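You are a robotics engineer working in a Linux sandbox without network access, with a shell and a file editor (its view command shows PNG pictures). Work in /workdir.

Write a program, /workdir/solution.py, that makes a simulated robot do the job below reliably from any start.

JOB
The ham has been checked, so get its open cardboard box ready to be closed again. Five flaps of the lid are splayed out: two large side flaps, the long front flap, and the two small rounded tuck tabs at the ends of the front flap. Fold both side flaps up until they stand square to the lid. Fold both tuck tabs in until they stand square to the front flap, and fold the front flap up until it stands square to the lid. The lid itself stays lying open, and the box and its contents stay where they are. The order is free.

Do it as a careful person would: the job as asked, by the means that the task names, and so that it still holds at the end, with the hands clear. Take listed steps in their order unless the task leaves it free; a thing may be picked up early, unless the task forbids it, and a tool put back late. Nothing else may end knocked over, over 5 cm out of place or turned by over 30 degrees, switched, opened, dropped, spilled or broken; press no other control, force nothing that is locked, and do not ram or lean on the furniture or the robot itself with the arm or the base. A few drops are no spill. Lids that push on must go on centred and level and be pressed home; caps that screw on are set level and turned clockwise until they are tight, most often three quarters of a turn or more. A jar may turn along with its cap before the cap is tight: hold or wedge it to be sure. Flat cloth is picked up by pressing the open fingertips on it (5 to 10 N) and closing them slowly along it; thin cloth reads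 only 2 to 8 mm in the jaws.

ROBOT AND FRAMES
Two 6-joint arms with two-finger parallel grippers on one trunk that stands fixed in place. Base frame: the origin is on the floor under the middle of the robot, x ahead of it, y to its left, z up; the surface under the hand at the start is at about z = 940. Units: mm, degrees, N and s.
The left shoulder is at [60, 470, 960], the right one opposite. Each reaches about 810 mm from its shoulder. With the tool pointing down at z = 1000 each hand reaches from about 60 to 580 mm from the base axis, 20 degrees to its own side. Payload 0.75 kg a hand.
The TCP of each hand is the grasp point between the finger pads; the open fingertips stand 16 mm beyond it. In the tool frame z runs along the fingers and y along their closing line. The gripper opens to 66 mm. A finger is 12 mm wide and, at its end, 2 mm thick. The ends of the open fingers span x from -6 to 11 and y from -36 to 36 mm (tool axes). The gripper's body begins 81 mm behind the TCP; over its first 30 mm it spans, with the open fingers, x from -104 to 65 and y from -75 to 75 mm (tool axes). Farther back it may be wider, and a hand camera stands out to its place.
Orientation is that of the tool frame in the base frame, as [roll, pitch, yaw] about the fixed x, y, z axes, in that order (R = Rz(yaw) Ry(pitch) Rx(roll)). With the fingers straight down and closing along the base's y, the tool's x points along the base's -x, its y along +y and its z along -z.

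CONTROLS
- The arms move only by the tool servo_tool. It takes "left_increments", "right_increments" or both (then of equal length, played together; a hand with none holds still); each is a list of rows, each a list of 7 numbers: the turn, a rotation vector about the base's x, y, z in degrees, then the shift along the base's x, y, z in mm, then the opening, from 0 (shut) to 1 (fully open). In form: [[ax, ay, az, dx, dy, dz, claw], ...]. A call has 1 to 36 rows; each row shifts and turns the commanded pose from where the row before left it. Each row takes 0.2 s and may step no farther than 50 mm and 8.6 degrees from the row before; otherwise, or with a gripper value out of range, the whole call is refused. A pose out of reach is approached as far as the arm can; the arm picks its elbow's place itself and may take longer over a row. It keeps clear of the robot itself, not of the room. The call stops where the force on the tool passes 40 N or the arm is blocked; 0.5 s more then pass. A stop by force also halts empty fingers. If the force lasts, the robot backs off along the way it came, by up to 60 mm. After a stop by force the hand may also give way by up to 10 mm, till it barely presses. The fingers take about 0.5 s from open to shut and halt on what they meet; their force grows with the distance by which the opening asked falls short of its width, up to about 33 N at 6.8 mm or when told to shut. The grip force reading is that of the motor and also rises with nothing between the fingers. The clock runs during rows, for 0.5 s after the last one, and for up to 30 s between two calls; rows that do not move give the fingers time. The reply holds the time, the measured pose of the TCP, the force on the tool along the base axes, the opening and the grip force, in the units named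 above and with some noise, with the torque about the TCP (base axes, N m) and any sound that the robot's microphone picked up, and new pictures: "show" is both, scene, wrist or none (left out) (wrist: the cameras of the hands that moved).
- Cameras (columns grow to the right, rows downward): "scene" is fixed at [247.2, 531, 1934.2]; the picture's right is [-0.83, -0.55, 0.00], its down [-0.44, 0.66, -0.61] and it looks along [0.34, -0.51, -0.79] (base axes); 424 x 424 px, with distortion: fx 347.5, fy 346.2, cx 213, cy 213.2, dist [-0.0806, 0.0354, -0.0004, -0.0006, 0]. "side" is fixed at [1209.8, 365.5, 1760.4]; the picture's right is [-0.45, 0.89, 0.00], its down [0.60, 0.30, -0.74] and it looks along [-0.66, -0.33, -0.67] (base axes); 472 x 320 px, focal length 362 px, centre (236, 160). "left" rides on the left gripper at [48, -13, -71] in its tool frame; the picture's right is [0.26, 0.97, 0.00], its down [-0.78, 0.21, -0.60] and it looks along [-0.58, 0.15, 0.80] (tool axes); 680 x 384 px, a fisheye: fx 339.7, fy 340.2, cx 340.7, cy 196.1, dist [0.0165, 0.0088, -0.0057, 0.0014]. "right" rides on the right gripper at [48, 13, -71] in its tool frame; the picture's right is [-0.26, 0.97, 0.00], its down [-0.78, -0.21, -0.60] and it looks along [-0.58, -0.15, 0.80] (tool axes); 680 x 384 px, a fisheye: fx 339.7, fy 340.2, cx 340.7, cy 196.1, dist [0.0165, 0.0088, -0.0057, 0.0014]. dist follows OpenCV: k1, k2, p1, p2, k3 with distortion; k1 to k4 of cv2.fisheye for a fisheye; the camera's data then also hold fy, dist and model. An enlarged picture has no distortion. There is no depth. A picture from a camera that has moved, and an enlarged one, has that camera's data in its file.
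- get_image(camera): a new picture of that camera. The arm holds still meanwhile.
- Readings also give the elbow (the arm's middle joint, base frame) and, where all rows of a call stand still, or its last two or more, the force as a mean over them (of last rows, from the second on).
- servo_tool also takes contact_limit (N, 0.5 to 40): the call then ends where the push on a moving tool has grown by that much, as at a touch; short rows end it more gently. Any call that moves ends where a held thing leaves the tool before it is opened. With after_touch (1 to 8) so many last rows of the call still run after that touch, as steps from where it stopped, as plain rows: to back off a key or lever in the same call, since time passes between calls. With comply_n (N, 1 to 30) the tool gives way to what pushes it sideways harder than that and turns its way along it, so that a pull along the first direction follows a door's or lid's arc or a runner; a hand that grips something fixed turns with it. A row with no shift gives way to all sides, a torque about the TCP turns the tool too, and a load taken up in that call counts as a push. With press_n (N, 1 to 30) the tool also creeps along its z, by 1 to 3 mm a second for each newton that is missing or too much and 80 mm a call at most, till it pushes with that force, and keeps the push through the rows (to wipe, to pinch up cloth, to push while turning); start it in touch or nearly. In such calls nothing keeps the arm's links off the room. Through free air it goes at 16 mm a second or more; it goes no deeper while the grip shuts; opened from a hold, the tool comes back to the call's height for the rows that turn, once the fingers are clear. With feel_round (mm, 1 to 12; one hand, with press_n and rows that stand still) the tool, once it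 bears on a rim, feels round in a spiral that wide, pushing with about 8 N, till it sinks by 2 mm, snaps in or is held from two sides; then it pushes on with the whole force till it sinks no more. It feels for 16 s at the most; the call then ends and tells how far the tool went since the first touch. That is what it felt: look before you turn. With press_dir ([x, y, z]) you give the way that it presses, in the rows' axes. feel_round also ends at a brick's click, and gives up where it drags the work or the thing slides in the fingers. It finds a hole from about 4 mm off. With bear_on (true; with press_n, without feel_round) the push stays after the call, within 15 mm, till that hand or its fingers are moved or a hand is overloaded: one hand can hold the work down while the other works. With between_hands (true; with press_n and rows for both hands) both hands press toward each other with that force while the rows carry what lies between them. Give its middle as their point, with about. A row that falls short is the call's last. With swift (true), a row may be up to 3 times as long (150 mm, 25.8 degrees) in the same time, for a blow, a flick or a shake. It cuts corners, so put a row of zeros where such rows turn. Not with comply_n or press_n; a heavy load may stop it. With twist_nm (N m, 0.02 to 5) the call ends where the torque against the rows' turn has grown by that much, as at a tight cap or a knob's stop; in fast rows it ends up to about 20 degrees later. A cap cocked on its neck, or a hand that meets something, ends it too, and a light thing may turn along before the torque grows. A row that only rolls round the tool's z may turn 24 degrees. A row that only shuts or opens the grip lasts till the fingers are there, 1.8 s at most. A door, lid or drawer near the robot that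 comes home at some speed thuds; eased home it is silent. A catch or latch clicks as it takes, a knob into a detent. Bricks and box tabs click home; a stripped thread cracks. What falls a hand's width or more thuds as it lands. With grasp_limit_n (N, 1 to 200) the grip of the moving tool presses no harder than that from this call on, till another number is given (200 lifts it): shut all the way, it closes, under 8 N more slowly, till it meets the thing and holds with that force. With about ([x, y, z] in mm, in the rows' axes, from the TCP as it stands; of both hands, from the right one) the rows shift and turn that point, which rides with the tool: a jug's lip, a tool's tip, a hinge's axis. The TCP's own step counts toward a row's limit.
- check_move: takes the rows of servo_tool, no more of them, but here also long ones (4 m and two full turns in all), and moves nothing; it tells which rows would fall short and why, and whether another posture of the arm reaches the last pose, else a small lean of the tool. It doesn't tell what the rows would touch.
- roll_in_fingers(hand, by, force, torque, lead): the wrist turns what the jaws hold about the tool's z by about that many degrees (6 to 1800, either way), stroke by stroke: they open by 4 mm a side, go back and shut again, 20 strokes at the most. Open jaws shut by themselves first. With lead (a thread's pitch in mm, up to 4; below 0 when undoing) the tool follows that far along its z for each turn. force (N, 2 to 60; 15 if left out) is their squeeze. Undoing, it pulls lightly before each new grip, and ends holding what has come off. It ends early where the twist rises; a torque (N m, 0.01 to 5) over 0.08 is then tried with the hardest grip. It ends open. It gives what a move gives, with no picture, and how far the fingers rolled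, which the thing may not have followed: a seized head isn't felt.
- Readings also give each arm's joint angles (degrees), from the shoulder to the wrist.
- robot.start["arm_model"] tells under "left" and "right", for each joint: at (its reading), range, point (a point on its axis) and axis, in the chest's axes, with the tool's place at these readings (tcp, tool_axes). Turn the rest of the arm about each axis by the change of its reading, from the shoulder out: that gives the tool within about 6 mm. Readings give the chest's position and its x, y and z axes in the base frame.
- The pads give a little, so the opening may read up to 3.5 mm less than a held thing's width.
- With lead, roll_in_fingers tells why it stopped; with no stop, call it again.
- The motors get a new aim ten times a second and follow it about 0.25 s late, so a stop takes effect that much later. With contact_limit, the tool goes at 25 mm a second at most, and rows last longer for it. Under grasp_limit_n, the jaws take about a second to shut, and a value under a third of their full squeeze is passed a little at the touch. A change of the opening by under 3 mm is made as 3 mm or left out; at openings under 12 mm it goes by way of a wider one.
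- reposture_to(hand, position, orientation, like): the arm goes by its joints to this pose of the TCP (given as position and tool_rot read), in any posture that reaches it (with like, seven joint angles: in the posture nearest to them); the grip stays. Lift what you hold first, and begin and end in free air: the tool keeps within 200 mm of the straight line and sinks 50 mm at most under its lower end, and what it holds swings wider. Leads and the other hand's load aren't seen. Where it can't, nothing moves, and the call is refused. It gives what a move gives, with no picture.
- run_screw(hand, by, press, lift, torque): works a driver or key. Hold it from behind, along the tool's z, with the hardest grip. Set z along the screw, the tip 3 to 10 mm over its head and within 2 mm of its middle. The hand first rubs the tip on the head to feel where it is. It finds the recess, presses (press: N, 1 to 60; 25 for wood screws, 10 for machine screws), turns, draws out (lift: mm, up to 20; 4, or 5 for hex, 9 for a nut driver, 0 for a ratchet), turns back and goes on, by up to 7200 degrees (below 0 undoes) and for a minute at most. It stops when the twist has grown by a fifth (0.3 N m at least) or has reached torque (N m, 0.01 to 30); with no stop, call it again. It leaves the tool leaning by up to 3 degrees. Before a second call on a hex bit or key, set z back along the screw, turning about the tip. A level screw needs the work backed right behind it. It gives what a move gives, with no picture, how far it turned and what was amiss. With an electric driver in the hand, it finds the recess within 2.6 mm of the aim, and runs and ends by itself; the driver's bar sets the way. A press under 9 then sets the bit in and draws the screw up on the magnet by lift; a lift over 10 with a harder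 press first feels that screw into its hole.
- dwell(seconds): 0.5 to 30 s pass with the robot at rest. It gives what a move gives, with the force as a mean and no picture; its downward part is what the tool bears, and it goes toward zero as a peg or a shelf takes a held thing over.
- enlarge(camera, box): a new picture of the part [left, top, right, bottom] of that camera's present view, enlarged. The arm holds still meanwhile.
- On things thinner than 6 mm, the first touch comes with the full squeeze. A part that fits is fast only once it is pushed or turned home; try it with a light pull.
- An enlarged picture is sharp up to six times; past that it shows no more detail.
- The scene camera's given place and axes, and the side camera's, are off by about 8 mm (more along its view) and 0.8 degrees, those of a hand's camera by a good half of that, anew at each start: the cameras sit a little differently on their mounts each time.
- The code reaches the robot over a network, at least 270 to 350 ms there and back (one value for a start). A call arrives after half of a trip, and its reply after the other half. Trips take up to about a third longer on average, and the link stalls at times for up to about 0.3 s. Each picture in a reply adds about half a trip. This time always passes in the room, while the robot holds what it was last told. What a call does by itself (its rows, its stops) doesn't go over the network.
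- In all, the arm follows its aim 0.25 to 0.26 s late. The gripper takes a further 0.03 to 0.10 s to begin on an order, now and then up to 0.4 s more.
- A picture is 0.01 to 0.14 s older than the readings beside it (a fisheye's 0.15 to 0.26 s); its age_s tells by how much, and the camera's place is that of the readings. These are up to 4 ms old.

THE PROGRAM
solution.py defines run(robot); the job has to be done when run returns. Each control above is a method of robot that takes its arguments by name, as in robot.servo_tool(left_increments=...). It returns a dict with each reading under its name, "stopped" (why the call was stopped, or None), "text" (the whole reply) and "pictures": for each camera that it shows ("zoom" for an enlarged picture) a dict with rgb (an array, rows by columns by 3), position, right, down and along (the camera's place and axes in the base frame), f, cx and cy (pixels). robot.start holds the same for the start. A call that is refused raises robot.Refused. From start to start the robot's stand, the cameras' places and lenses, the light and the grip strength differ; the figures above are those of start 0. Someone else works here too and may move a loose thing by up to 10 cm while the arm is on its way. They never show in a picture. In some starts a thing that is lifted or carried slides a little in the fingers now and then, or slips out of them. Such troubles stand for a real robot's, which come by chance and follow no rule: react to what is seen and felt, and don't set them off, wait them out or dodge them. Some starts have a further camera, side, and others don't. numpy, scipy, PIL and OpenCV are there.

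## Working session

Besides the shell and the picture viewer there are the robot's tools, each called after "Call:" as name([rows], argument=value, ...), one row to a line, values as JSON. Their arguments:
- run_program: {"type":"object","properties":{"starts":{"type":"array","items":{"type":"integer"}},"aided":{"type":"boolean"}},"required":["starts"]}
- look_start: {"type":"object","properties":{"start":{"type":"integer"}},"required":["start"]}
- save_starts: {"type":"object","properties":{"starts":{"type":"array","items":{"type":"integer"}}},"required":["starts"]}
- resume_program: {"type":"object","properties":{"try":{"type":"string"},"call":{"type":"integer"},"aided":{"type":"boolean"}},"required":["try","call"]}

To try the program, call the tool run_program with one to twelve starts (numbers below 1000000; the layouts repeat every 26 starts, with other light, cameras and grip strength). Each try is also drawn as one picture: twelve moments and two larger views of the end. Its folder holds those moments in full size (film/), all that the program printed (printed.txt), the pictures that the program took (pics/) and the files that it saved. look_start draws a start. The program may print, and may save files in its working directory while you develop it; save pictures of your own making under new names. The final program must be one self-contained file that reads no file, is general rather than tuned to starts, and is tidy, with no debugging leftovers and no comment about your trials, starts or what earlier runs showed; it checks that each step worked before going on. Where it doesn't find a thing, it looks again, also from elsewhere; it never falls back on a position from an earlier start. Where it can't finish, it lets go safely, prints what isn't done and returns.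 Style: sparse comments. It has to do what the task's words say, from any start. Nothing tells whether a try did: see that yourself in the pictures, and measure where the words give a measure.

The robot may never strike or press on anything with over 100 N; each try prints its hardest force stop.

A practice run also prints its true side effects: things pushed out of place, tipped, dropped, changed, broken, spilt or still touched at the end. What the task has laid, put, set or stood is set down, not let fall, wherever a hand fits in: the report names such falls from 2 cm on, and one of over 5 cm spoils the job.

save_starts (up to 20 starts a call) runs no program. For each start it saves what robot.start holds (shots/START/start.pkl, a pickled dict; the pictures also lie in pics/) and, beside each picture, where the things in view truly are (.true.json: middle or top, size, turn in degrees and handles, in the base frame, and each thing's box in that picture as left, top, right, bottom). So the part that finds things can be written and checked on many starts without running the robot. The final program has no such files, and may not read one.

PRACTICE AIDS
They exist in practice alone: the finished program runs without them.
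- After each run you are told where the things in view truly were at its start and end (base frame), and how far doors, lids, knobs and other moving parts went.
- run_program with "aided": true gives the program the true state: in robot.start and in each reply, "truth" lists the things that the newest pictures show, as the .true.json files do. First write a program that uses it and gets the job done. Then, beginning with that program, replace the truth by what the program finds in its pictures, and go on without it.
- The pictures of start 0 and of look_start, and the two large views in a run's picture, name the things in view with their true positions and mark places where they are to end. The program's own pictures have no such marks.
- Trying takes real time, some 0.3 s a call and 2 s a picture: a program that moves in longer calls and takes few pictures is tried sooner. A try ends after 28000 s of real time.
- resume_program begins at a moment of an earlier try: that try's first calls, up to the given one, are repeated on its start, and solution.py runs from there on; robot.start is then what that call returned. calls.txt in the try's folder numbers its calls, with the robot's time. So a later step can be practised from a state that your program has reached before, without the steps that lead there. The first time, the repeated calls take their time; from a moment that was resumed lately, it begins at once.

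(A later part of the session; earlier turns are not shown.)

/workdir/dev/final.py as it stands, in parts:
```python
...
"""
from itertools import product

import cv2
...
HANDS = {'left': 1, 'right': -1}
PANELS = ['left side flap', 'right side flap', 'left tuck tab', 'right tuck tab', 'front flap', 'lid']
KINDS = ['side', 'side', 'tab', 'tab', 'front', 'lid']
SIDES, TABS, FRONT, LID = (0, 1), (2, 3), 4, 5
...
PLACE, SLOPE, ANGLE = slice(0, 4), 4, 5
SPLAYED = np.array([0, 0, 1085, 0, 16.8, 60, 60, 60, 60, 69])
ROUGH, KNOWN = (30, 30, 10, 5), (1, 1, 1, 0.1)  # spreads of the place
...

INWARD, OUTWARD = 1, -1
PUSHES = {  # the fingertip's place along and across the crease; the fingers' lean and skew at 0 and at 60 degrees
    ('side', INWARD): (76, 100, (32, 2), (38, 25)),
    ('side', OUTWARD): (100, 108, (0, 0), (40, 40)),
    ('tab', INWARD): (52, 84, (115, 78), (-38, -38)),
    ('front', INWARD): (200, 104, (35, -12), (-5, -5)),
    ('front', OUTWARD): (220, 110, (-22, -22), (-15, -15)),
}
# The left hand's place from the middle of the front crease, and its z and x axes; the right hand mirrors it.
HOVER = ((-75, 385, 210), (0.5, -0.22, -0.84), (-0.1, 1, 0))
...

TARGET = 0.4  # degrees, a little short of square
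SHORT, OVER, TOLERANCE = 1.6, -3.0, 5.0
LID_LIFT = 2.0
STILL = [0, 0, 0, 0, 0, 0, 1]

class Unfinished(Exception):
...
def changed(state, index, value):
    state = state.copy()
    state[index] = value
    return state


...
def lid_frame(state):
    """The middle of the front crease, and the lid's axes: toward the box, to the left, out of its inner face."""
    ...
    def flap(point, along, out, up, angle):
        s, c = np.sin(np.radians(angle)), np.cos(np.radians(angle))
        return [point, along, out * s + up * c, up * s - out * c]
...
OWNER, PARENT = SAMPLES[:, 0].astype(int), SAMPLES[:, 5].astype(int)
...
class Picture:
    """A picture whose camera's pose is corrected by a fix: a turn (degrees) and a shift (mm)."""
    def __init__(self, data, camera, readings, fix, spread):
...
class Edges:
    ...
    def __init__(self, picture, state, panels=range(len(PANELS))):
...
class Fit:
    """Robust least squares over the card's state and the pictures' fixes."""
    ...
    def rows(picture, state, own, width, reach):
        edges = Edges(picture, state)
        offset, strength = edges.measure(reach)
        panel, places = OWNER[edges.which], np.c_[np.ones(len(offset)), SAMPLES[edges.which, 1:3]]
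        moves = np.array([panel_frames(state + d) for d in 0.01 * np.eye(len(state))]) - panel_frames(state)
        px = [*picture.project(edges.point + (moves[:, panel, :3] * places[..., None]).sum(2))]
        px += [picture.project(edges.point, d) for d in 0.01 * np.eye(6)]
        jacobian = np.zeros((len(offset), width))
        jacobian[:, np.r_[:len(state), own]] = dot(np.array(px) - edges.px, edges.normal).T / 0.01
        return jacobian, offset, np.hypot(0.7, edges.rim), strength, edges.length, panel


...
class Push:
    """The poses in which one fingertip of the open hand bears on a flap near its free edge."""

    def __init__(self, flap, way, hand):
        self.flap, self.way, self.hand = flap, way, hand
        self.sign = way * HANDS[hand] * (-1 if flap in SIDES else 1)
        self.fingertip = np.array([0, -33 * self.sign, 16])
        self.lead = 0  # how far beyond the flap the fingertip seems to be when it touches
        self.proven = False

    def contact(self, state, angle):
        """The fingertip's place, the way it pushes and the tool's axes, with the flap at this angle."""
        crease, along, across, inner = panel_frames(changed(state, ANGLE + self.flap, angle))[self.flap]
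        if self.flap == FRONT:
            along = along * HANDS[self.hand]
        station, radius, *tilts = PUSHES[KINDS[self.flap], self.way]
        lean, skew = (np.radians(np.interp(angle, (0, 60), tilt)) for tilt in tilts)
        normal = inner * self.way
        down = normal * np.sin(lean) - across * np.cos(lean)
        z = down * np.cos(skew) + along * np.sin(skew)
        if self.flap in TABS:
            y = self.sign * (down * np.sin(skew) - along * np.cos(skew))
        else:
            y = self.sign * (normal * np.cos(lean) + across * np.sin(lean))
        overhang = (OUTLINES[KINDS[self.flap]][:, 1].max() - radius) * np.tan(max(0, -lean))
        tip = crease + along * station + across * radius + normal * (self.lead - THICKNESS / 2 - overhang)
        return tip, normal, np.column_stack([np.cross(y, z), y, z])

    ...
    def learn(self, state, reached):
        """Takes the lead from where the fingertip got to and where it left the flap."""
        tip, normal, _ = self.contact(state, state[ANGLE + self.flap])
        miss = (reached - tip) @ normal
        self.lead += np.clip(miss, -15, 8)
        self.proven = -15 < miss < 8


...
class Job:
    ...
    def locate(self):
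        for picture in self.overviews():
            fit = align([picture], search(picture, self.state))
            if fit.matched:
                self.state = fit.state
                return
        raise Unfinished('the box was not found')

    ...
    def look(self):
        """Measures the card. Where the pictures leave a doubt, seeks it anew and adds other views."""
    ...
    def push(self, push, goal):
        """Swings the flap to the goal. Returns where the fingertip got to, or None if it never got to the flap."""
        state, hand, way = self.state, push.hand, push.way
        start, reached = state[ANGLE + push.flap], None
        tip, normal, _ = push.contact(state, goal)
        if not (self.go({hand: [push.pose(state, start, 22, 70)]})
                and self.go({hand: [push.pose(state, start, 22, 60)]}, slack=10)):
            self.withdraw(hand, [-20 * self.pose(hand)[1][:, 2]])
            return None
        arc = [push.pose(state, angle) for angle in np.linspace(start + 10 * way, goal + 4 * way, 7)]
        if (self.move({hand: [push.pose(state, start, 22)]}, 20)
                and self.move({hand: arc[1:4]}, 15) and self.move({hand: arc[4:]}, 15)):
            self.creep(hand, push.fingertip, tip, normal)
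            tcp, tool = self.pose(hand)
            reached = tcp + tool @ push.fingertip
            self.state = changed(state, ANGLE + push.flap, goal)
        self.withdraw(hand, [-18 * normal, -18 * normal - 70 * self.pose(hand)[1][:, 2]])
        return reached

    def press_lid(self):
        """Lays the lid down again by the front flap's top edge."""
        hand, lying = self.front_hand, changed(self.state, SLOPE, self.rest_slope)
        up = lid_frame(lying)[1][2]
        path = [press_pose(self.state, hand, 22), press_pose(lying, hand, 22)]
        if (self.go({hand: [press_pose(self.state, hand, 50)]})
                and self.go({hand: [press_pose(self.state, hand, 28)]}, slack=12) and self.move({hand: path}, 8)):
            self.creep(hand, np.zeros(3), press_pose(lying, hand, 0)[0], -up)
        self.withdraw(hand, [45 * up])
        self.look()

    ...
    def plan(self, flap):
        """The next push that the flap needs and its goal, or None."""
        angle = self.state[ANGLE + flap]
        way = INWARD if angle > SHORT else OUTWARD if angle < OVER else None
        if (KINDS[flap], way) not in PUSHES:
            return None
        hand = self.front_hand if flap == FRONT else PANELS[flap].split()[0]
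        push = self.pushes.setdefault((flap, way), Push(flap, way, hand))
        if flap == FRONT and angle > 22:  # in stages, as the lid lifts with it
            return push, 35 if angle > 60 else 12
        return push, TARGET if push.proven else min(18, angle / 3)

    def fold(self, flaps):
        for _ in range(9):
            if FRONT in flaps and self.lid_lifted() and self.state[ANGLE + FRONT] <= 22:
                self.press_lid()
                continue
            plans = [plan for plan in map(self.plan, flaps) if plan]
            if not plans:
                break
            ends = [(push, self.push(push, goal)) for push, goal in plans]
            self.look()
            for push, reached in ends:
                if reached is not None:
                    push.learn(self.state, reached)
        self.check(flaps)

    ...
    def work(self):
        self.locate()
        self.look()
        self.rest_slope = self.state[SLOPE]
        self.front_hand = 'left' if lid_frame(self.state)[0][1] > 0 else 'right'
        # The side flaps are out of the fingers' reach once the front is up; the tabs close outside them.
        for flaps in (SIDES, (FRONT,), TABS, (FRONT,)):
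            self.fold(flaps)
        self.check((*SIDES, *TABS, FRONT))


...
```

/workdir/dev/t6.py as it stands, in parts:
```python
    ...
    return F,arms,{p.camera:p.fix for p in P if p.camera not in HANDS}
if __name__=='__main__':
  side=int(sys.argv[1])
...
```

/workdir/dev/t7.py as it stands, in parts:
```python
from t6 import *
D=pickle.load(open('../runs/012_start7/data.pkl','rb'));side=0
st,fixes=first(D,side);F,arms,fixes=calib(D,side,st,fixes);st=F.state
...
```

Call:
run_program(starts=[105,106,111,120,137,161])

```text
start 105: the program ran to its end; ended at 323 s after 178 calls; force stops 0; side effects: none; picture: runs/015_start105/film.png
truly, at the start (base frame, mm): near side flap middle [762.0, 303.0, 1071.0], turned to 60.1 degrees (shut 0.0, open 80.0); far side flap middle [762.0, -403.0, 1071.0], turned to 60.1 degrees (shut 0.0, open 80.0); near tuck tab middle [561.0, 303.0, 1023.0], turned to 60.0 degrees (shut 0.0, open 80.0); far tuck tab middle [561.0, -403.0, 1023.0], turned to 60.0 degrees (shut 0.0, open 80.0); front flap middle [552.0, -50.0, 999.0], turned to 20.8 degrees (shut 90.0, open 21.0)
truly, at the end (base frame, mm): near side flap middle [754.0, 250.0, 1101.0], turned to 0.9 degrees (shut 0.0, open 80.0); far side flap middle [754.0, -349.0, 1102.0], turned to -0.4 degrees (shut 0.0, open 80.0); near tuck tab middle [646.0, 259.0, 1067.0], turned to -2.0 degrees (shut 0.0, open 80.0); far tuck tab middle [646.0, -359.0, 1067.0], turned to -1.8 degrees (shut 0.0, open 80.0); front flap middle [597.0, -50.0, 1059.0], turned to 89.0 degrees (shut 90.0, open 21.0)
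truly, parts that move: near side flap turns from 0 (shut) to 80 (open) degrees: 60.1 at the start, 0.9 to 60.1 on the way, 0.9 at the end; far side flap turns from 0 (shut) to 80 (open) degrees: 60.1 at the start, -0.4 to 60.2 on the way, -0.4 at the end; near tuck tab turns from 0 (shut) to 80 (open) degrees: 60 at the start, -2 to 60.3 on the way, -2 at the end; far tuck tab turns from 0 (shut) to 80 (open) degrees: 60 at the start, -1.8 to 60.3 on the way, -1.8 at the end; front flap turns from 90 (shut) to 21 (open) degrees: 20.8 at the start, 20.8 to 89 on the way, 89 at the end; box lid turns from 0 (shut) to 197 (open) degrees: 196.8 at the start, 188.9 to 196.9 on the way, 196.5 at the end
['scene', 'right', 'left']
LOOK [ 918.  -49. 1087.    0.] [17.  60.1 60.2 60.  59.8 69.5] found 0.74 doubt 0.38 matched 6/6 
push left side flap l goal 18.0; push right side flap r goal 18.0; LOOK [ 918.  -49. 1087.    0.] [15.5 18.4 18.3 60.1 60.2 69.5] found 0.86 doubt 0.40 matched 6/6 
  lead -1.2 a 74 r 95   lead -1.8 a 77 r 97 push left side flap l goal 0.4; push right side flap r goal 0.4; LOOK [ 918.  -49. 1087.    0.] [15.4  0.6 -0.7 60.3 60.2 69.7] found 0.86 doubt 0.40 matched 6/6 
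  lead -0.8 a 76 r 100   lead -4.0 a 78 r 94 push front flap r goal 35.0; LOOK [ 918.  -49. 1087.    0.] [ 9.2  0.6 -0.6 60.1 60.  52.9] found 0.84 doubt 0.29 matched 6/6 
  lead 5.4 a -202 r 88 push front flap r goal 12.0; LOOK [ 918.  -49. 1087.    0.] [ 9.   0.4 -0.1 60.2 60.  10. ] found 0.86 doubt 0.32 matched 6/6 
  lead 1.3 a -202 r 102 LOOK [ 918.  -49. 1087.    0.] [17.   0.4 -0.5 60.1 59.9 11.4] found 0.87 doubt 0.41 matched 6/6 
push front flap r goal 0.4; LOOK [ 918.  -49. 1087.    0.] [17.   0.4 -0.3 60.1 60.   0.8] found 0.86 doubt 0.34 matched 6/6 
  lead 1.4 a -200 r 103 push left tuck tab l goal 18.0; push right tuck tab r goal 18.0; LOOK [ 918.  -49. 1087.    0.] [16.9  0.4 -0.3 17.9 15.2  0.8] found 0.85 doubt 0.29 matched 6/6 
  lead 0.3 a 53 r 85   lead -3.5 a 49 r 85 push left tuck tab l goal 0.4; push right tuck tab r goal 0.4; LOOK [ 918.  -49. 1087.    0.] [16.6  0.4 -0.3 -1.8 -1.5  0.7] found 0.84 doubt 0.30 matched 6/6 
  lead -1.7 a 51 r 83   lead -4.9 a 60 r 85 All five flaps stand square and the lid lies open.

start 106: the program ran to its end; ended at 330 s after 177 calls; force stops 0; side effects: none; picture: runs/015_start106/film.png
truly, at the start (base frame, mm): near side flap middle [712.0, 353.0, 1071.0], turned to 60.1 degrees (shut 0.0, open 80.0); far side flap middle [712.0, -353.0, 1071.0], turned to 60.1 degrees (shut 0.0, open 80.0); near tuck tab middle [511.0, 353.0, 1023.0], turned to 60.0 degrees (shut 0.0, open 80.0); far tuck tab middle [511.0, -353.0, 1023.0], turned to 60.0 degrees (shut 0.0, open 80.0); front flap middle [502.0, 0.0, 999.0], turned to 20.8 degrees (shut 90.0, open 21.0)
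truly, at the end (base frame, mm): near side flap middle [703.0, 300.0, 1097.0], turned to 0.8 degrees (shut 0.0, open 80.0); far side flap middle [703.0, -296.0, 1097.0], turned to -2.5 degrees (shut 0.0, open 80.0); near tuck tab middle [596.0, 311.0, 1060.0], turned to 0.4 degrees (shut 0.0, open 80.0); far tuck tab middle [596.0, -311.0, 1060.0], turned to 0.7 degrees (shut 0.0, open 80.0); front flap middle [548.0, 0.0, 1051.0], turned to 88.9 degrees (shut 90.0, open 21.0)
truly, parts that move: near side flap turns from 0 (shut) to 80 (open) degrees: 60.1 at the start, 0.8 to 60.1 on the way, 0.8 at the end; far side flap turns from 0 (shut) to 80 (open) degrees: 60.1 at the start, -2.5 to 60.2 on the way, -2.5 at the end; near tuck tab turns from 0 (shut) to 80 (open) degrees: 60 at the start, 0.4 to 60.3 on the way, 0.4 at the end; far tuck tab turns from 0 (shut) to 80 (open) degrees: 60 at the start, 0.7 to 60.3 on the way, 0.7 at the end; front flap turns from 90 (shut) to 21 (open) degrees: 20.8 at the start, 20.8 to 88.9 on the way, 88.9 at the end; box lid turns from 0 (shut) to 197 (open) degrees: 196.8 at the start, 189.4 to 198.1 on the way, 198 at the end
['scene', 'right', 'left']
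LOOK [ 878.    0. 1092.    0.] [17.5 60.4 60.3 59.9 60.1 69.2] found 0.67 doubt 0.44 matched 6/6 
push left side flap l goal 18.0; push right side flap r goal 18.0; LOOK [ 878.   -0. 1092.    0.] [16.6 18.3 17.7 59.9 60.1 69.4] found 0.82 doubt 0.40 matched 6/6 
  lead -1.4 a 76 r 97   lead -1.1 a 76 r 96 push left side flap l goal 0.4; push right side flap r goal 0.4; LOOK [ 878.   -0. 1093.    0.] [16.7  0.  -2.2 60.2 60.4 69.5] found 0.82 doubt 0.39 matched 6/6 
  lead -2.1 a 77 r 94   lead -4.4 a 76 r 88 push front flap r goal 35.0; LOOK [ 878.   -0. 1093.    0.] [11.6  0.5 -2.3 60.3 60.3 53.5] found 0.87 doubt 0.30 matched 6/6 
  lead 6.5 a -198 r 87 push front flap r goal 12.0; LOOK [ 878.   -0. 1093.    0.] [10.2  0.6 -2.1 60.2 60.2  6.6] found 0.87 doubt 0.34 matched 6/6 
  lead -5.9 a -200 r 96 LOOK [ 878.   -0. 1093.    0.] [18.9  0.5 -2.2 59.9 60.1  6.6] found 0.86 doubt 0.40 matched 6/6 
push front flap r goal 0.4; LOOK [ 878.   -0. 1093.    0.] [18.7  0.4 -2.  60.  60.2  0.4] found 0.84 doubt 0.34 matched 6/6 
  lead -6.8 a -200 r 102 push left tuck tab l goal 18.0; push right tuck tab r goal 18.0; LOOK [ 878.   -0. 1093.    0.] [18.6  0.4 -2.1 16.8 12.3  0.4] found 0.82 doubt 0.29 matched 6/6 
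  lead -2.1 a 52 r 84   lead -8.1 a 50 r 83 push left tuck tab l goal 0.4; push right tuck tab r goal 0.4; LOOK [ 878.   -0. 1093.    0.] [18.6  0.  -2.1  0.2  1.1  0.4] found 0.79 doubt 0.31 matched 6/6 
  lead -2.7 a 52 r 83   lead -6.9 a 52 r 83 All five flaps stand square and the lid lies open.

start 111: the program ran to its end; ended at 337 s after 177 calls; force stops 0; side effects: none; picture: runs/015_start111/film.png
truly, at the start (base frame, mm): near side flap middle [762.0, 303.0, 1071.0], turned to 60.1 degrees (shut 0.0, open 80.0); far side flap middle [762.0, -403.0, 1071.0], turned to 60.1 degrees (shut 0.0, open 80.0); near tuck tab middle [561.0, 303.0, 1023.0], turned to 60.0 degrees (shut 0.0, open 80.0); far tuck tab middle [561.0, -403.0, 1023.0], turned to 60.0 degrees (shut 0.0, open 80.0); front flap middle [552.0, -50.0, 999.0], turned to 20.8 degrees (shut 90.0, open 21.0)
truly, at the end (base frame, mm): near side flap middle [753.0, 250.0, 1099.0], turned to 1.3 degrees (shut 0.0, open 80.0); far side flap middle [753.0, -349.0, 1100.0], turned to -0.3 degrees (shut 0.0, open 80.0); near tuck tab middle [646.0, 259.0, 1064.0], turned to -1.7 degrees (shut 0.0, open 80.0); far tuck tab middle [646.0, -359.0, 1064.0], turned to -1.6 degrees (shut 0.0, open 80.0); front flap middle [597.0, -50.0, 1055.0], turned to 88.8 degrees (shut 90.0, open 21.0)
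truly, parts that move: near side flap turns from 0 (shut) to 80 (open) degrees: 60.1 at the start, 1.3 to 60.1 on the way, 1.3 at the end; far side flap turns from 0 (shut) to 80 (open) degrees: 60.1 at the start, -0.3 to 60.2 on the way, -0.3 at the end; near tuck tab turns from 0 (shut) to 80 (open) degrees: 60 at the start, -1.7 to 60.3 on the way, -1.7 at the end; far tuck tab turns from 0 (shut) to 80 (open) degrees: 60 at the start, -1.6 to 60.3 on the way, -1.6 at the end; front flap turns from 90 (shut) to 21 (open) degrees: 20.8 at the start, 20.8 to 88.8 on the way, 88.8 at the end; box lid turns from 0 (shut) to 197 (open) degrees: 196.8 at the start, 189.2 to 197.4 on the way, 197.2 at the end
['scene', 'right', 'left']
LOOK [ 910.  -47. 1085.    0.] [16.9 60.3 60.1 59.8 59.5 69.6] found 0.78 doubt 0.35 matched 6/6 
push left side flap l goal 18.0; push right side flap r goal 18.0; LOOK [ 910.  -47. 1085.    0.] [15.8 18.3 20.6 60.1 59.7 69.5] found 0.83 doubt 0.41 matched 6/6 
  lead -0.7 a 72 r 92   lead 3.1 a 75 r 92 push left side flap l goal 0.4; push right side flap r goal 0.4; LOOK [ 911.  -47. 1085.    0.] [15.7  0.6 -0.  60.3 60.1 69.7] found 0.82 doubt 0.39 matched 6/6 
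  lead -0.2 a 78 r 101   lead 2.2 a 74 r 88 push front flap r goal 35.0; LOOK [ 910.  -47. 1086.    0.] [10.2  1.2 -0.3 60.2 60.1 53.2] found 0.82 doubt 0.31 matched 6/6 
  lead 4.6 a -196 r 90 push front flap r goal 12.0; LOOK [ 910.  -46. 1086.    0.] [ 9.4  1.3  0.  60.  60.2 10.6] found 0.80 doubt 0.37 matched 6/6 
  lead -0.1 a -197 r 100 LOOK [ 910.  -46. 1086.    0.] [17.7  1.1 -0.1 59.9 60.  11.1] found 0.85 doubt 0.40 matched 6/6 
push front flap r goal 0.4; LOOK [ 910.  -46. 1086.    0.] [17.5  1.3  0.2 60.  60.2  0.5] found 0.79 doubt 0.37 matched 6/6 
  lead -0.6 a -199 r 102 push left tuck tab l goal 18.0; push right tuck tab r goal 18.0; LOOK [ 910.  -46. 1086.    0.] [17.4  1.3  0.  19.  19.3  0.6] found 0.79 doubt 0.32 matched 6/6 
  lead 1.2 a 49 r 85   lead 1.8 a 50 r 82 push left tuck tab l goal 0.4; push right tuck tab r goal 0.4; LOOK [ 910.  -46. 1086.    0.] [17.4  1.1 -0.1 -1.8 -1.3  0.6] found 0.74 doubt 0.33 matched 6/6 
  lead -0.4 a 53 r 82   lead 0.6 a 51 r 83 All five flaps stand square and the lid lies open.

start 120: the program ran to its end; ended at 327 s after 179 calls; force stops 0; side effects: none; picture: runs/015_start120/film.png
truly, at the start (base frame, mm): near side flap middle [712.0, 353.0, 1071.0], turned to 60.1 degrees (shut 0.0, open 80.0); far side flap middle [712.0, -353.0, 1071.0], turned to 60.1 degrees (shut 0.0, open 80.0); near tuck tab middle [511.0, 353.0, 1023.0], turned to 60.0 degrees (shut 0.0, open 80.0); far tuck tab middle [511.0, -353.0, 1023.0], turned to 60.0 degrees (shut 0.0, open 80.0); front flap middle [502.0, 0.0, 999.0], turned to 20.8 degrees (shut 90.0, open 21.0)
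truly, at the end (base frame, mm): near side flap middle [704.0, 299.0, 1102.0], turned to -0.1 degrees (shut 0.0, open 80.0); far side flap middle [704.0, -297.0, 1102.0], turned to -2.0 degrees (shut 0.0, open 80.0); near tuck tab middle [596.0, 309.0, 1067.0], turned to -1.4 degrees (shut 0.0, open 80.0); far tuck tab middle [596.0, -309.0, 1067.0], turned to -1.4 degrees (shut 0.0, open 80.0); front flap middle [547.0, 0.0, 1059.0], turned to 89.0 degrees (shut 90.0, open 21.0)
truly, parts that move: near side flap turns from 0 (shut) to 80 (open) degrees: 60.1 at the start, -0.1 to 60.1 on the way, -0.1 at the end; far side flap turns from 0 (shut) to 80 (open) degrees: 60.1 at the start, -2 to 60.3 on the way, -2 at the end; near tuck tab turns from 0 (shut) to 80 (open) degrees: 60 at the start, -1.4 to 60.4 on the way, -1.4 at the end; far tuck tab turns from 0 (shut) to 80 (open) degrees: 60 at the start, -1.4 to 60.4 on the way, -1.4 at the end; front flap turns from 90 (shut) to 21 (open) degrees: 20.8 at the start, 20.7 to 89 on the way, 89 at the end; box lid turns from 0 (shut) to 197 (open) degrees: 196.8 at the start, 189.6 to 196.8 on the way, 196.5 at the end
['scene', 'right', 'left']
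LOOK [ 863.    4. 1083.    0.] [16.6 60.4 60.3 59.9 59.7 69.7] found 0.84 doubt 0.40 matched 6/6 
push left side flap l goal 18.0; push right side flap r goal 18.0; LOOK [ 864.    4. 1084.    0.] [15.8 19.4 21.2 60.4 60.1 69.6] found 0.82 doubt 0.41 matched 6/6 
  lead 0.8 a 78 r 99   lead 3.8 a 75 r 96 push left side flap l goal 0.4; push right side flap r goal 0.4; LOOK [ 864.    4. 1085.    0.] [15.8 -0.3 -1.9 60.6 60.3 69.9] found 0.88 doubt 0.41 matched 6/6 
  lead -0.2 a 78 r 91   lead 1.1 a 75 r 90 push front flap l goal 35.0; LOOK [ 864.    4. 1085.    0.] [ 9.8 -0.1 -1.8 60.3 60.2 54.9] found 0.86 doubt 0.29 matched 6/6 
  lead 4.9 a 201 r 86 push front flap l goal 12.0; LOOK [ 864.    4. 1086.    0.] [ 9.5 -0.1 -1.7 60.2 60.  11.7] found 0.88 doubt 0.31 matched 6/6 
  lead 3.4 a 202 r 102 LOOK [ 863.    4. 1086.    0.] [16.5 -0.2 -1.9 60.1 59.9 12.9] found 0.86 doubt 0.38 matched 6/6 
push front flap l goal 0.4; LOOK [ 863.    4. 1086.    0.] [16.4 -0.2 -1.7 60.1 60.1  0.6] found 0.84 doubt 0.31 matched 6/6 
  lead 3.7 a 200 r 103 push left tuck tab l goal 18.0; push right tuck tab r goal 18.0; LOOK [ 864.    4. 1086.   -0.] [16.4 -0.2 -1.8 19.3 18.3  0.6] found 0.87 doubt 0.28 matched 6/6 
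  lead 2.5 a 50 r 85   lead 0.8 a 50 r 83 push left tuck tab l goal 0.4; push right tuck tab r goal 0.4; LOOK [ 864.    4. 1086.   -0.] [16.4 -0.3 -1.9 -1.2 -1.2  0.6] found 0.78 doubt 0.31 matched 6/6 
  lead 0.1 a 52 r 84   lead -1.1 a 52 r 84 All five flaps stand square and the lid lies open.

start 137: the program ran to its end; ended at 349 s after 195 calls; force stops 0; side effects: none; picture: runs/015_start137/film.png
truly, at the start (base frame, mm): near side flap middle [762.0, 303.0, 1071.0], turned to 60.1 degrees (shut 0.0, open 80.0); far side flap middle [762.0, -403.0, 1071.0], turned to 60.1 degrees (shut 0.0, open 80.0); near tuck tab middle [561.0, 303.0, 1023.0], turned to 60.0 degrees (shut 0.0, open 80.0); far tuck tab middle [561.0, -403.0, 1023.0], turned to 60.0 degrees (shut 0.0, open 80.0); front flap middle [552.0, -50.0, 999.0], turned to 20.8 degrees (shut 90.0, open 21.0)
truly, at the end (base frame, mm): near side flap middle [753.0, 249.0, 1100.0], turned to 0.5 degrees (shut 0.0, open 80.0); far side flap middle [753.0, -348.0, 1100.0], turned to -0.6 degrees (shut 0.0, open 80.0); near tuck tab middle [645.0, 259.0, 1065.0], turned to -1.3 degrees (shut 0.0, open 80.0); far tuck tab middle [645.0, -361.0, 1065.0], turned to 0.1 degrees (shut 0.0, open 80.0); front flap middle [597.0, -50.0, 1057.0], turned to 88.6 degrees (shut 90.0, open 21.0)
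truly, parts that move: near side flap turns from 0 (shut) to 80 (open) degrees: 60.1 at the start, 0.4 to 60.1 on the way, 0.5 at the end; far side flap turns from 0 (shut) to 80 (open) degrees: 60.1 at the start, -0.6 to 60.2 on the way, -0.6 at the end; near tuck tab turns from 0 (shut) to 80 (open) degrees: 60 at the start, -1.3 to 60.4 on the way, -1.3 at the end; far tuck tab turns from 0 (shut) to 80 (open) degrees: 60 at the start, 0.1 to 60.4 on the way, 0.1 at the end; front flap turns from 90 (shut) to 21 (open) degrees: 20.8 at the start, 20.8 to 88.6 on the way, 88.6 at the end; box lid turns from 0 (shut) to 197 (open) degrees: 196.8 at the start, 189.3 to 197.2 on the way, 196.9 at the end
['scene', 'right', 'left']
LOOK [ 916.  -43. 1090.    0.] [16.9 60.6 60.3 59.9 59.8 69.5] found 0.69 doubt 0.42 matched 6/6 
push left side flap l goal 18.0; push right side flap r goal 18.0; LOOK [ 916.  -43. 1090.    0.] [16.1 20.8 19.1 60.2 59.8 69.5] found 0.82 doubt 0.44 matched 6/6 
  lead 3.6 a 72 r 92   lead 0.0 a 74 r 94 push left side flap l goal 0.4; push right side flap r goal 0.4; LOOK [ 917.  -43. 1092.    0.] [16.2  1.7 -0.8 60.3 60.3 69.7] found 0.84 doubt 0.42 matched 6/6 
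  lead 5.7 a 76 r 101   lead -1.8 a 73 r 86 push left side flap l goal 0.4; LOOK [ 917.  -43. 1092.    0.] [16.2  0.6 -0.9 60.3 60.2 69.7] found 0.84 doubt 0.43 matched 6/6 
  lead 5.7 a 76 r 98 push front flap r goal 35.0; LOOK [ 917.  -43. 1093.    0.] [10.5  0.7 -0.9 60.1 60.1 53.4] found 0.87 doubt 0.34 matched 6/6 
  lead 3.3 a -196 r 88 push front flap r goal 12.0; LOOK [ 916.  -43. 1092.    0.] [ 9.6  0.6 -0.8 60.2 59.9 10.1] found 0.85 doubt 0.33 matched 6/6 
  lead -2.8 a -198 r 100 LOOK [ 916.  -43. 1092.    0.] [17.4  0.5 -0.8 60.1 59.8 10.8] found 0.84 doubt 0.37 matched 6/6 
push front flap r goal 0.4; LOOK [ 916.  -43. 1092.    0.] [17.   0.5 -0.8 60.2 59.9  0.8] found 0.83 doubt 0.33 matched 6/6 
  lead -3.1 a -200 r 103 push left tuck tab l goal 18.0; push right tuck tab r goal 18.0; LOOK [ 916.  -43. 1092.    0.] [17.   0.6 -0.7 21.3 15.2  0.8] found 0.85 doubt 0.28 matched 6/6 
  lead 5.2 a 50 r 83   lead -3.5 a 51 r 82 push left tuck tab l goal 0.4; push right tuck tab r goal 0.4; LOOK [ 917.  -43. 1092.    0.] [17.   0.4 -1.  -1.   0.   0.8] found 0.82 doubt 0.30 matched 6/6 
  lead 4.0 a 51 r 84   lead -4.1 a 51 r 84 All five flaps stand square and the lid lies open.

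start 161: the program ran to its end; ended at 328 s after 180 calls; force stops 0; side effects: none; picture: runs/015_start161/film.png
truly, at the start (base frame, mm): near side flap middle [712.0, 353.0, 1071.0], turned to 60.1 degrees (shut 0.0, open 80.0); far side flap middle [712.0, -353.0, 1071.0], turned to 60.1 degrees (shut 0.0, open 80.0); near tuck tab middle [511.0, 353.0, 1023.0], turned to 60.0 degrees (shut 0.0, open 80.0); far tuck tab middle [511.0, -353.0, 1023.0], turned to 60.0 degrees (shut 0.0, open 80.0); front flap middle [502.0, 0.0, 999.0], turned to 20.8 degrees (shut 90.0, open 21.0)
truly, at the end (base frame, mm): near side flap middle [703.0, 300.0, 1100.0], turned to 1.4 degrees (shut 0.0, open 80.0); far side flap middle [703.0, -298.0, 1100.0], turned to -0.9 degrees (shut 0.0, open 80.0); near tuck tab middle [596.0, 311.0, 1064.0], turned to 0.8 degrees (shut 0.0, open 80.0); far tuck tab middle [596.0, -310.0, 1064.0], turned to -0.7 degrees (shut 0.0, open 80.0); front flap middle [548.0, 0.0, 1056.0], turned to 89.0 degrees (shut 90.0, open 21.0)
truly, parts that move: near side flap turns from 0 (shut) to 80 (open) degrees: 60.1 at the start, 1.3 to 60.1 on the way, 1.4 at the end; far side flap turns from 0 (shut) to 80 (open) degrees: 60.1 at the start, -0.9 to 60.3 on the way, -0.9 at the end; near tuck tab turns from 0 (shut) to 80 (open) degrees: 60 at the start, 0.8 to 60.3 on the way, 0.8 at the end; far tuck tab turns from 0 (shut) to 80 (open) degrees: 60 at the start, -0.7 to 60.3 on the way, -0.7 at the end; front flap turns from 90 (shut) to 21 (open) degrees: 20.8 at the start, 20.8 to 89 on the way, 89 at the end; box lid turns from 0 (shut) to 197 (open) degrees: 196.8 at the start, 187.9 to 197.2 on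 the way, 197.1 at the end
['scene', 'right', 'left']
LOOK [ 863.   -0. 1083.    0.] [16.9 60.5 59.7 59.7 59.2 69.4] found 0.86 doubt 0.38 matched 6/6 
push left side flap l goal 18.0; push right side flap r goal 18.0; LOOK [ 863.    0. 1083.    0.] [16.4 14.7 20.2 60.  59.6 69.6] found 0.76 doubt 0.43 matched 6/6 
  lead -6.3 a 76 r 95   lead 2.4 a 73 r 93 push left side flap l goal 0.4; push right side flap r goal 0.4; LOOK [ 863.   -0. 1084.    0.] [16.5  0.3 -0.3 60.  60.2 69.7] found 0.88 doubt 0.46 matched 6/6 
  lead -6.8 a 76 r 93   lead 1.2 a 74 r 87 push front flap r goal 35.0; LOOK [ 863.    0. 1084.    0.] [ 9.9  0.8 -0.9 60.3 60.2 54.3] found 0.86 doubt 0.30 matched 6/6 
  lead 2.7 a -195 r 85 push front flap r goal 12.0; LOOK [ 863.    0. 1084.    0.] [ 7.9  0.7 -1.  59.8 60.3 11.3] found 0.89 doubt 0.34 matched 6/6 
  lead -3.4 a -196 r 94 LOOK [ 863.   -0. 1083.    0.] [17.2  0.7 -1.  59.7 60.3 11.6] found 0.83 doubt 0.45 matched 6/6 
push front flap r goal 0.4; LOOK [ 863.    0. 1083.    0.] [17.1  0.6 -1.  60.  60.3  0.4] found 0.89 doubt 0.36 matched 6/6 
  lead -3.3 a -199 r 103 push left tuck tab l goal 18.0; push right tuck tab r goal 18.0; LOOK [ 863.    0. 1083.    0.] [17.1  0.6 -0.9 12.  17.5  0.5] found 0.86 doubt 0.28 matched 6/6 
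  lead -8.3 a 50 r 82   lead -0.7 a 50 r 83 push left tuck tab l goal 0.4; push right tuck tab r goal 0.4; LOOK [ 862.    1. 1083.    0.] [17.   0.3 -0.4  0.8 -0.3  0.3] found 0.77 doubt 0.29 matched 6/6 
  lead -7.5 a 52 r 83   lead -2.3 a 53 r 83 All five flaps stand square and the lid lies open.
```

```bash
cd /workdir && cp dev/final.py dev/final_v1.py && python - <<'E'
s=open('dev/final.py').read()
s=s.replace("np.interp(angle, (0, 60), tilt)","np.interp(angle, (0, SPLAYED[ANGLE + self.flap]), tilt)")
s=s.replace("the fingers' lean and skew at 0 and at 60 degrees","the fingers' lean and skew, square and splayed")
open('dev/final.py','w').write(s)
E
cat > dev/x1.py <<'E'
PUSHES['front', INWARD] = (200, 108, (35, -33), (-5, -5))
def _work(self):
    self.locate(); self.look()
    self.rest_slope = self.state[SLOPE]
    self.front_hand = 'left' if lid_frame(self.state)[0][1] > 0 else 'right'
    p = Push(FRONT, INWARD, self.front_hand)
    for goal in (35, 12):
        r = self.push(p, goal); self.look(); p.learn(self.state, r)
Job.work = _work
E
cat dev/final.py dev/shim.py dev/x1.py > solution.py
```

```text
(no output)
```

Call:
run_program(starts=[104,106])

```text
start 104: the program ran to its end; ended at 76 s after 47 calls; force stops 0; side effects: none; picture: runs/016_start104/film.png
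truly, at the start (base frame, mm): near side flap middle [762.0, 353.0, 1071.0], turned to 60.1 degrees (shut 0.0, open 80.0); far side flap middle [762.0, -353.0, 1071.0], turned to 60.1 degrees (shut 0.0, open 80.0); near tuck tab middle [561.0, 353.0, 1023.0], turned to 60.0 degrees (shut 0.0, open 80.0); far tuck tab middle [561.0, -353.0, 1023.0], turned to 60.0 degrees (shut 0.0, open 80.0); front flap middle [552.0, 0.0, 999.0], turned to 20.8 degrees (shut 90.0, open 21.0)
truly, at the end (base frame, mm): near side flap middle [762.0, 353.0, 1087.0], turned to 60.3 degrees (shut 0.0, open 80.0); far side flap middle [762.0, -353.0, 1087.0], turned to 60.3 degrees (shut 0.0, open 80.0); near tuck tab middle [610.0, 353.0, 1091.0], turned to 61.3 degrees (shut 0.0, open 80.0); far tuck tab middle [610.0, -353.0, 1091.0], turned to 61.3 degrees (shut 0.0, open 80.0); front flap middle [586.0, 0.0, 1089.0], turned to 79.3 degrees (shut 90.0, open 21.0)
truly, parts that move: near side flap turns from 0 (shut) to 80 (open) degrees: 60.1 at the start, 60.1 to 60.3 on the way, 60.3 at the end; far side flap turns from 0 (shut) to 80 (open) degrees: 60.1 at the start, 60.1 to 60.3 on the way, 60.3 at the end; near tuck tab turns from 0 (shut) to 80 (open) degrees: 60 at the start, 60 to 61.3 on the way, 61.3 at the end; far tuck tab turns from 0 (shut) to 80 (open) degrees: 60 at the start, 60 to 61.3 on the way, 61.3 at the end; front flap turns from 90 (shut) to 21 (open) degrees: 20.8 at the start, 20.8 to 79.3 on the way, 79.3 at the end; box lid turns from 0 (shut) to 197 (open) degrees: 196.8 at the start, 190.6 to 196.8 on the way, 190.6 at the end; packing top drawer slides from 0 (shut) to 410 (open) mm: 0 at the start, 0 to 0 on the way, 0 at the end
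LOOK [ 919.   -1. 1087.   -0.] [16.9 60.3 60.4 59.6 59.8 69.7] found 0.84 doubt 0.43 matched 8/8 
push front flap l goal 35.0; LOOK [ 919.   -0. 1087.   -0.] [11.3 60.4 60.4 60.  59.9 51.1] found 0.79 doubt 0.30 matched 8/8 
  lead 4.7 a 200 r 92 push front flap l goal 12.0; LOOK [ 918.   -0. 1087.   -0.] [10.7 60.6 60.6 61.  61.1 10. ] found 0.73 doubt 0.35 matched 8/8 
  lead 0.1 a 201 r 104 All five flaps stand square and the lid lies open.

start 106: the program ran to its end; ended at 80 s after 48 calls; force stops 0; side effects: none; picture: runs/016_start106/film.png
truly, at the start (base frame, mm): near side flap middle [712.0, 353.0, 1071.0], turned to 60.1 degrees (shut 0.0, open 80.0); far side flap middle [712.0, -353.0, 1071.0], turned to 60.1 degrees (shut 0.0, open 80.0); near tuck tab middle [511.0, 353.0, 1023.0], turned to 60.0 degrees (shut 0.0, open 80.0); far tuck tab middle [511.0, -353.0, 1023.0], turned to 60.0 degrees (shut 0.0, open 80.0); front flap middle [502.0, 0.0, 999.0], turned to 20.8 degrees (shut 90.0, open 21.0)
truly, at the end (base frame, mm): near side flap middle [712.0, 353.0, 1088.0], turned to 60.3 degrees (shut 0.0, open 80.0); far side flap middle [712.0, -353.0, 1088.0], turned to 60.3 degrees (shut 0.0, open 80.0); near tuck tab middle [563.0, 354.0, 1091.0], turned to 62.8 degrees (shut 0.0, open 80.0); far tuck tab middle [563.0, -354.0, 1091.0], turned to 62.8 degrees (shut 0.0, open 80.0); front flap middle [540.0, 0.0, 1091.0], turned to 83.0 degrees (shut 90.0, open 21.0)
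truly, parts that move: near side flap turns from 0 (shut) to 80 (open) degrees: 60.1 at the start, 60.1 to 60.3 on the way, 60.3 at the end; far side flap turns from 0 (shut) to 80 (open) degrees: 60.1 at the start, 60.1 to 60.3 on the way, 60.3 at the end; near tuck tab turns from 0 (shut) to 80 (open) degrees: 60 at the start, 60 to 62.8 on the way, 62.8 at the end; far tuck tab turns from 0 (shut) to 80 (open) degrees: 60 at the start, 60 to 62.8 on the way, 62.8 at the end; front flap turns from 90 (shut) to 21 (open) degrees: 20.8 at the start, 20.8 to 83 on the way, 83 at the end; box lid turns from 0 (shut) to 197 (open) degrees: 196.8 at the start, 190.4 to 196.9 on the way, 190.4 at the end
LOOK [ 877.   -0. 1094.    0.] [17.4 60.4 60.4 59.9 60.1 69.3] found 0.67 doubt 0.44 matched 8/8 
push front flap r goal 35.0; LOOK [ 877.   -0. 1093.    0.] [12.  60.5 60.5 59.9 60.2 50.8] found 0.71 doubt 0.28 matched 8/8 
  lead 6.7 a -200 r 91 push front flap r goal 12.0; LOOK [ 877.   -0. 1093.    0.] [11.  60.7 60.9 62.6 63.1  6.7] found 0.74 doubt 0.30 matched 8/8 
  lead -5.0 a -199 r 102 All five flaps stand square and the lid lies open.
```

```bash
cd /workdir && cat > dev/x2.py <<'E'
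_contact = Push.contact
def _c(self, state, angle):
    start = getattr(self, 'start', angle)
    lean = np.interp(angle, (0, 25, 45, 69), (35, 8, -20, -25))
    PUSHES['front', INWARD] = (200, 112 - 1.0 * max(0, start - angle), (lean, lean), (-5, -5))
    return _contact(self, state, angle)
Push.contact = _c
def _work(self):
    self.locate(); self.look()
    self.rest_slope = self.state[SLOPE]
    self.front_hand = 'left' if lid_frame(self.state)[0][1] > 0 else 'right'
    p = Push(FRONT, INWARD, self.front_hand)
    for goal in (38, 14):
        p.start = self.state[ANGLE + FRONT]
        r = self.push(p, goal); self.look(); p.learn(self.state, r)
Job.work = _work
E
cat dev/final.py dev/shim.py dev/x2.py > solution.py
```

```text
(no output)
```

Call:
run_program(starts=[104,106])

```text
start 104: the program ran to its end; ended at 76 s after 48 calls; force stops 0; side effects: none; picture: runs/017_start104/film.png
truly, at the start (base frame, mm): near side flap middle [762.0, 353.0, 1071.0], turned to 60.1 degrees (shut 0.0, open 80.0); far side flap middle [762.0, -353.0, 1071.0], turned to 60.1 degrees (shut 0.0, open 80.0); near tuck tab middle [561.0, 353.0, 1023.0], turned to 60.0 degrees (shut 0.0, open 80.0); far tuck tab middle [561.0, -353.0, 1023.0], turned to 60.0 degrees (shut 0.0, open 80.0); front flap middle [552.0, 0.0, 999.0], turned to 20.8 degrees (shut 90.0, open 21.0)
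truly, at the end (base frame, mm): near side flap middle [763.0, 353.0, 1069.0], turned to 60.3 degrees (shut 0.0, open 80.0); far side flap middle [763.0, -353.0, 1069.0], turned to 60.3 degrees (shut 0.0, open 80.0); near tuck tab middle [613.0, 353.0, 1055.0], turned to 61.9 degrees (shut 0.0, open 80.0); far tuck tab middle [613.0, -353.0, 1055.0], turned to 61.9 degrees (shut 0.0, open 80.0); front flap middle [589.0, 0.0, 1050.0], turned to 80.9 degrees (shut 90.0, open 21.0)
truly, parts that move: near side flap turns from 0 (shut) to 80 (open) degrees: 60.1 at the start, 60.1 to 60.3 on the way, 60.3 at the end; far side flap turns from 0 (shut) to 80 (open) degrees: 60.1 at the start, 60.1 to 60.3 on the way, 60.3 at the end; near tuck tab turns from 0 (shut) to 80 (open) degrees: 60 at the start, 60 to 61.9 on the way, 61.9 at the end; far tuck tab turns from 0 (shut) to 80 (open) degrees: 60 at the start, 60 to 61.9 on the way, 61.9 at the end; front flap turns from 90 (shut) to 21 (open) degrees: 20.8 at the start, 20.8 to 80.9 on the way, 80.9 at the end; box lid turns from 0 (shut) to 197 (open) degrees: 196.8 at the start, 196.5 to 197.4 on the way, 197.4 at the end; packing top drawer slides from 0 (shut) to 410 (open) mm: 0 at the start, 0 to 0 on the way, 0 at the end
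LOOK [ 919.   -1. 1087.   -0.] [17.  60.3 60.5 59.6 59.6 69.7] found 0.85 doubt 0.44 matched 8/8 
push front flap l goal 38.0; LOOK [ 919.   -0. 1087.   -0.] [16.7 60.2 60.3 60.  60.2 41.1] found 0.80 doubt 0.33 matched 8/8 
  lead 6.0 a 203 r 83 push front flap l goal 14.0; LOOK [ 918.   -1. 1087.   -0.] [17.5 60.4 60.4 61.6 61.6  8.5] found 0.76 doubt 0.35 matched 8/8 
  lead 0.1 a 199 r 93 All five flaps stand square and the lid lies open.

start 106: the program ran to its end; ended at 81 s after 49 calls; force stops 0; side effects: none; picture: runs/017_start106/film.png
truly, at the start (base frame, mm): near side flap middle [712.0, 353.0, 1071.0], turned to 60.1 degrees (shut 0.0, open 80.0); far side flap middle [712.0, -353.0, 1071.0], turned to 60.1 degrees (shut 0.0, open 80.0); near tuck tab middle [511.0, 353.0, 1023.0], turned to 60.0 degrees (shut 0.0, open 80.0); far tuck tab middle [511.0, -353.0, 1023.0], turned to 60.0 degrees (shut 0.0, open 80.0); front flap middle [502.0, 0.0, 999.0], turned to 20.8 degrees (shut 90.0, open 21.0)
truly, at the end (base frame, mm): near side flap middle [712.0, 353.0, 1071.0], turned to 60.3 degrees (shut 0.0, open 80.0); far side flap middle [712.0, -353.0, 1071.0], turned to 60.3 degrees (shut 0.0, open 80.0); near tuck tab middle [566.0, 354.0, 1058.0], turned to 63.8 degrees (shut 0.0, open 80.0); far tuck tab middle [566.0, -354.0, 1058.0], turned to 63.8 degrees (shut 0.0, open 80.0); front flap middle [543.0, 0.0, 1056.0], turned to 85.2 degrees (shut 90.0, open 21.0)
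truly, parts that move: near side flap turns from 0 (shut) to 80 (open) degrees: 60.1 at the start, 60.1 to 60.3 on the way, 60.3 at the end; far side flap turns from 0 (shut) to 80 (open) degrees: 60.1 at the start, 60.1 to 60.3 on the way, 60.3 at the end; near tuck tab turns from 0 (shut) to 80 (open) degrees: 60 at the start, 60 to 63.8 on the way, 63.8 at the end; far tuck tab turns from 0 (shut) to 80 (open) degrees: 60 at the start, 60 to 63.8 on the way, 63.8 at the end; front flap turns from 90 (shut) to 21 (open) degrees: 20.8 at the start, 20.8 to 85.2 on the way, 85.2 at the end; box lid turns from 0 (shut) to 197 (open) degrees: 196.8 at the start, 195.9 to 196.8 on the way, 196.8 at the end
LOOK [ 877.   -0. 1094.    0.] [17.4 60.4 60.5 59.8 60.2 69.3] found 0.67 doubt 0.44 matched 8/8 
push front flap r goal 38.0; LOOK [ 877.   -0. 1093.    0.] [16.5 60.4 60.4 59.9 60.5 42.3] found 0.68 doubt 0.30 matched 8/8 
  lead 7.0 a -200 r 84 push front flap r goal 14.0; LOOK [ 877.   -0. 1094.    0.] [17.3 60.5 60.7 63.5 63.9  4.5] found 0.69 doubt 0.33 matched 8/8 
  lead -4.8 a -199 r 90 All five flaps stand square and the lid lies open.
```

```bash
cd /workdir && python - <<'E'
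s=open('dev/final.py').read()
def rep(a,b):
    global s
    assert s.count(a)==1,(s.count(a),a)
    s=s.replace(a,b)
rep("from itertools import product\n","from collections import namedtuple\nfrom itertools import product\n")
i=s.index("INWARD, OUTWARD = 1, -1");j=s.index("# The left hand's place")
s=s[:i]+'''# A stroke folds in (way 1) or out (-1), with the fingertip at a station along the crease and a radius from it.
# It slides toward the crease by so many mm a degree, which keeps the lid down under the rising front flap.
# The fingers' lean and skew are given for the flap square and splayed.
Stroke = namedtuple('Stroke', 'way station radius slide lean skew target')
STROKES = {
    'side in': Stroke(1, 76, 100, 0, (32, 2), (38, 25), 0.6),
    'side out': Stroke(-1, 100, 108, 0, (0, 0), (40, 40), 0),
    'tab in': Stroke(1, 52, 84, 0, (115, 78), (-38, -38), 1.2),
    'front up': Stroke(1, 200, 112, 1, (-5, -25), (-5, -5), 38),
    'front in': Stroke(1, 200, 112, 1, (35, -40), (-5, -5), 0),
    'front out': Stroke(-1, 220, 110, 0, (-22, -22), (-15, -15), 0),
}
'''+s[j:]
rep('''TARGET = 0.4  # degrees, a little short of square
SHORT, OVER, TOLERANCE = 1.6, -3.0, 5.0
LID_LIFT = 2.0
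''','''SHORT, OVER, LID_LIFT = 2.2, -3.0, 2.5  # degrees from which a flap or the lid is worked on again
TOLERANCE = 5.0
''')
rep('''    def __init__(self, flap, way, hand):
        self.flap, self.way, self.hand = flap, way, hand
        self.sign = way * HANDS[hand] * (-1 if flap in SIDES else 1)
''','''    def __init__(self, flap, stroke, hand):
        self.flap, self.stroke, self.hand = flap, stroke, hand
        self.sign = stroke.way * HANDS[hand] * (-1 if flap in SIDES else 1)
''')
rep('''        station, radius, *tilts = PUSHES[KINDS[self.flap], self.way]
        lean, skew = (np.radians(np.interp(angle, (0, SPLAYED[ANGLE + self.flap]), tilt)) for tilt in tilts)
        normal = inner * self.way
''','''        way, station, radius, slide, *tilts, _ = self.stroke
        lean, skew = (np.radians(np.interp(angle, (0, SPLAYED[ANGLE + self.flap]), tilt)) for tilt in tilts)
        radius -= np.clip(slide * (state[ANGLE + self.flap] - angle), 0, 35)
        normal = inner * way
''')
rep("state, hand, way = self.state, push.hand, push.way","state, hand, way = self.state, push.hand, push.stroke.way")
rep("slack=10)","slack=14)")
rep("slack=12)","slack=14)")
i=s.index("        way = INWARD if angle > SHORT");j=s.index("    def fold(")
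s=s[:i]+'''        name = KINDS[flap] + (' out' if angle < 0 else ' up' if flap == FRONT and angle > 50 else ' in')
        if OVER <= angle <= SHORT or name not in STROKES:
            return None
        hand = self.front_hand if flap == FRONT else PANELS[flap].split()[0]
        push = self.pushes.setdefault((flap, name), Push(flap, STROKES[name], hand))
        # Until a push has shown its lead, it stops well short of square.
        target = push.stroke.target
        return push, target if push.proven or target > TOLERANCE else min(18, angle / 3)

'''+s[j:]
rep('''        return jacobian, offset, np.hypot(0.7, edges.rim), strength, edges.length, panel
''','''        witness_of = np.where(PARENT < 0, OWNER, PARENT)[edges.which]
        return jacobian, offset, np.hypot(0.7, edges.rim), strength, edges.length, witness_of
''')
rep('''        self.front_hand = 'left' if lid''','''        self.front_hand = 'left' if lid''')
rep("# The side flaps are out of the fingers' reach once the front is up; the tabs close outside them.","# Sides first: the raised front would be in the hand's way, and the tabs close outside them.")
open('dev/final.py','w').write(s)
E
cd dev; cat > t8.py <<'E'
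from final import *
import pickle,glob,sys
np.set_printoptions(precision=2,suppress=True,linewidth=220)
def pics(L):
    out=[]
    for cam,d,rd,fix,pr in L['pics']:
        p=Picture(d,cam,rd,pr[0],pr[1][[0,3]]);p.fix=fix;out.append(p)
    return out
if __name__=='__main__':
  for r in sorted(glob.glob('../runs/01[45]_*')):
    D=pickle.load(open(r+'/data.pkl','rb'));good=[];bad=[]
    for L in D['looks']:
        F=Fit(pics(L),L['out'],np.r_[KNOWN,5,[10]*5],(1,1));good.append(F.found)
        row=[]
        for k in range(5):
            F=Fit(pics(L),changed(L['out'],5+k,L['out'][5+k]+12),np.r_[KNOWN,5,[10]*5],(6,4,3,2,1.5,1,1))
            row.append(F.found[k] if abs(F.state[5+k]-L['out'][5+k])>2 else 0)
        bad.append(row)
    print(r,'good min',np.min(good,0),'bad max',np.max(bad,0),flush=True)
E
python t8.py
```

```text
../runs/014_start104 good min [0.87 0.88 0.9  0.85 0.87 0.86] bad max [0.48 0.48 0.   0.44 0.42]
../runs/015_start105 good min [0.87 0.9  0.86 0.87 0.88 0.82] bad max [0.55 0.62 0.25 0.47 0.73]
../runs/015_start106 good min [0.89 0.84 0.85 0.85 0.8  0.8 ] bad max [0.49 0.43 0.38 0.27 0.7 ]
../runs/015_start111 good min [0.79 0.88 0.84 0.81 0.85 0.85] bad max [0.51 0.47 0.3  0.42 0.74]
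../runs/015_start120 good min [0.89 0.86 0.85 0.91 0.85 0.84] bad max [0.51 0.54 0.55 0.53 0.69]
../runs/015_start137 good min [0.83 0.87 0.84 0.9  0.88 0.79] bad max [0.45 0.5  0.27 0.54 0.69]
../runs/015_start161 good min [0.86 0.89 0.85 0.83 0.83 0.87] bad max [0.51 0.5  0.47 0.32 0.69]
```

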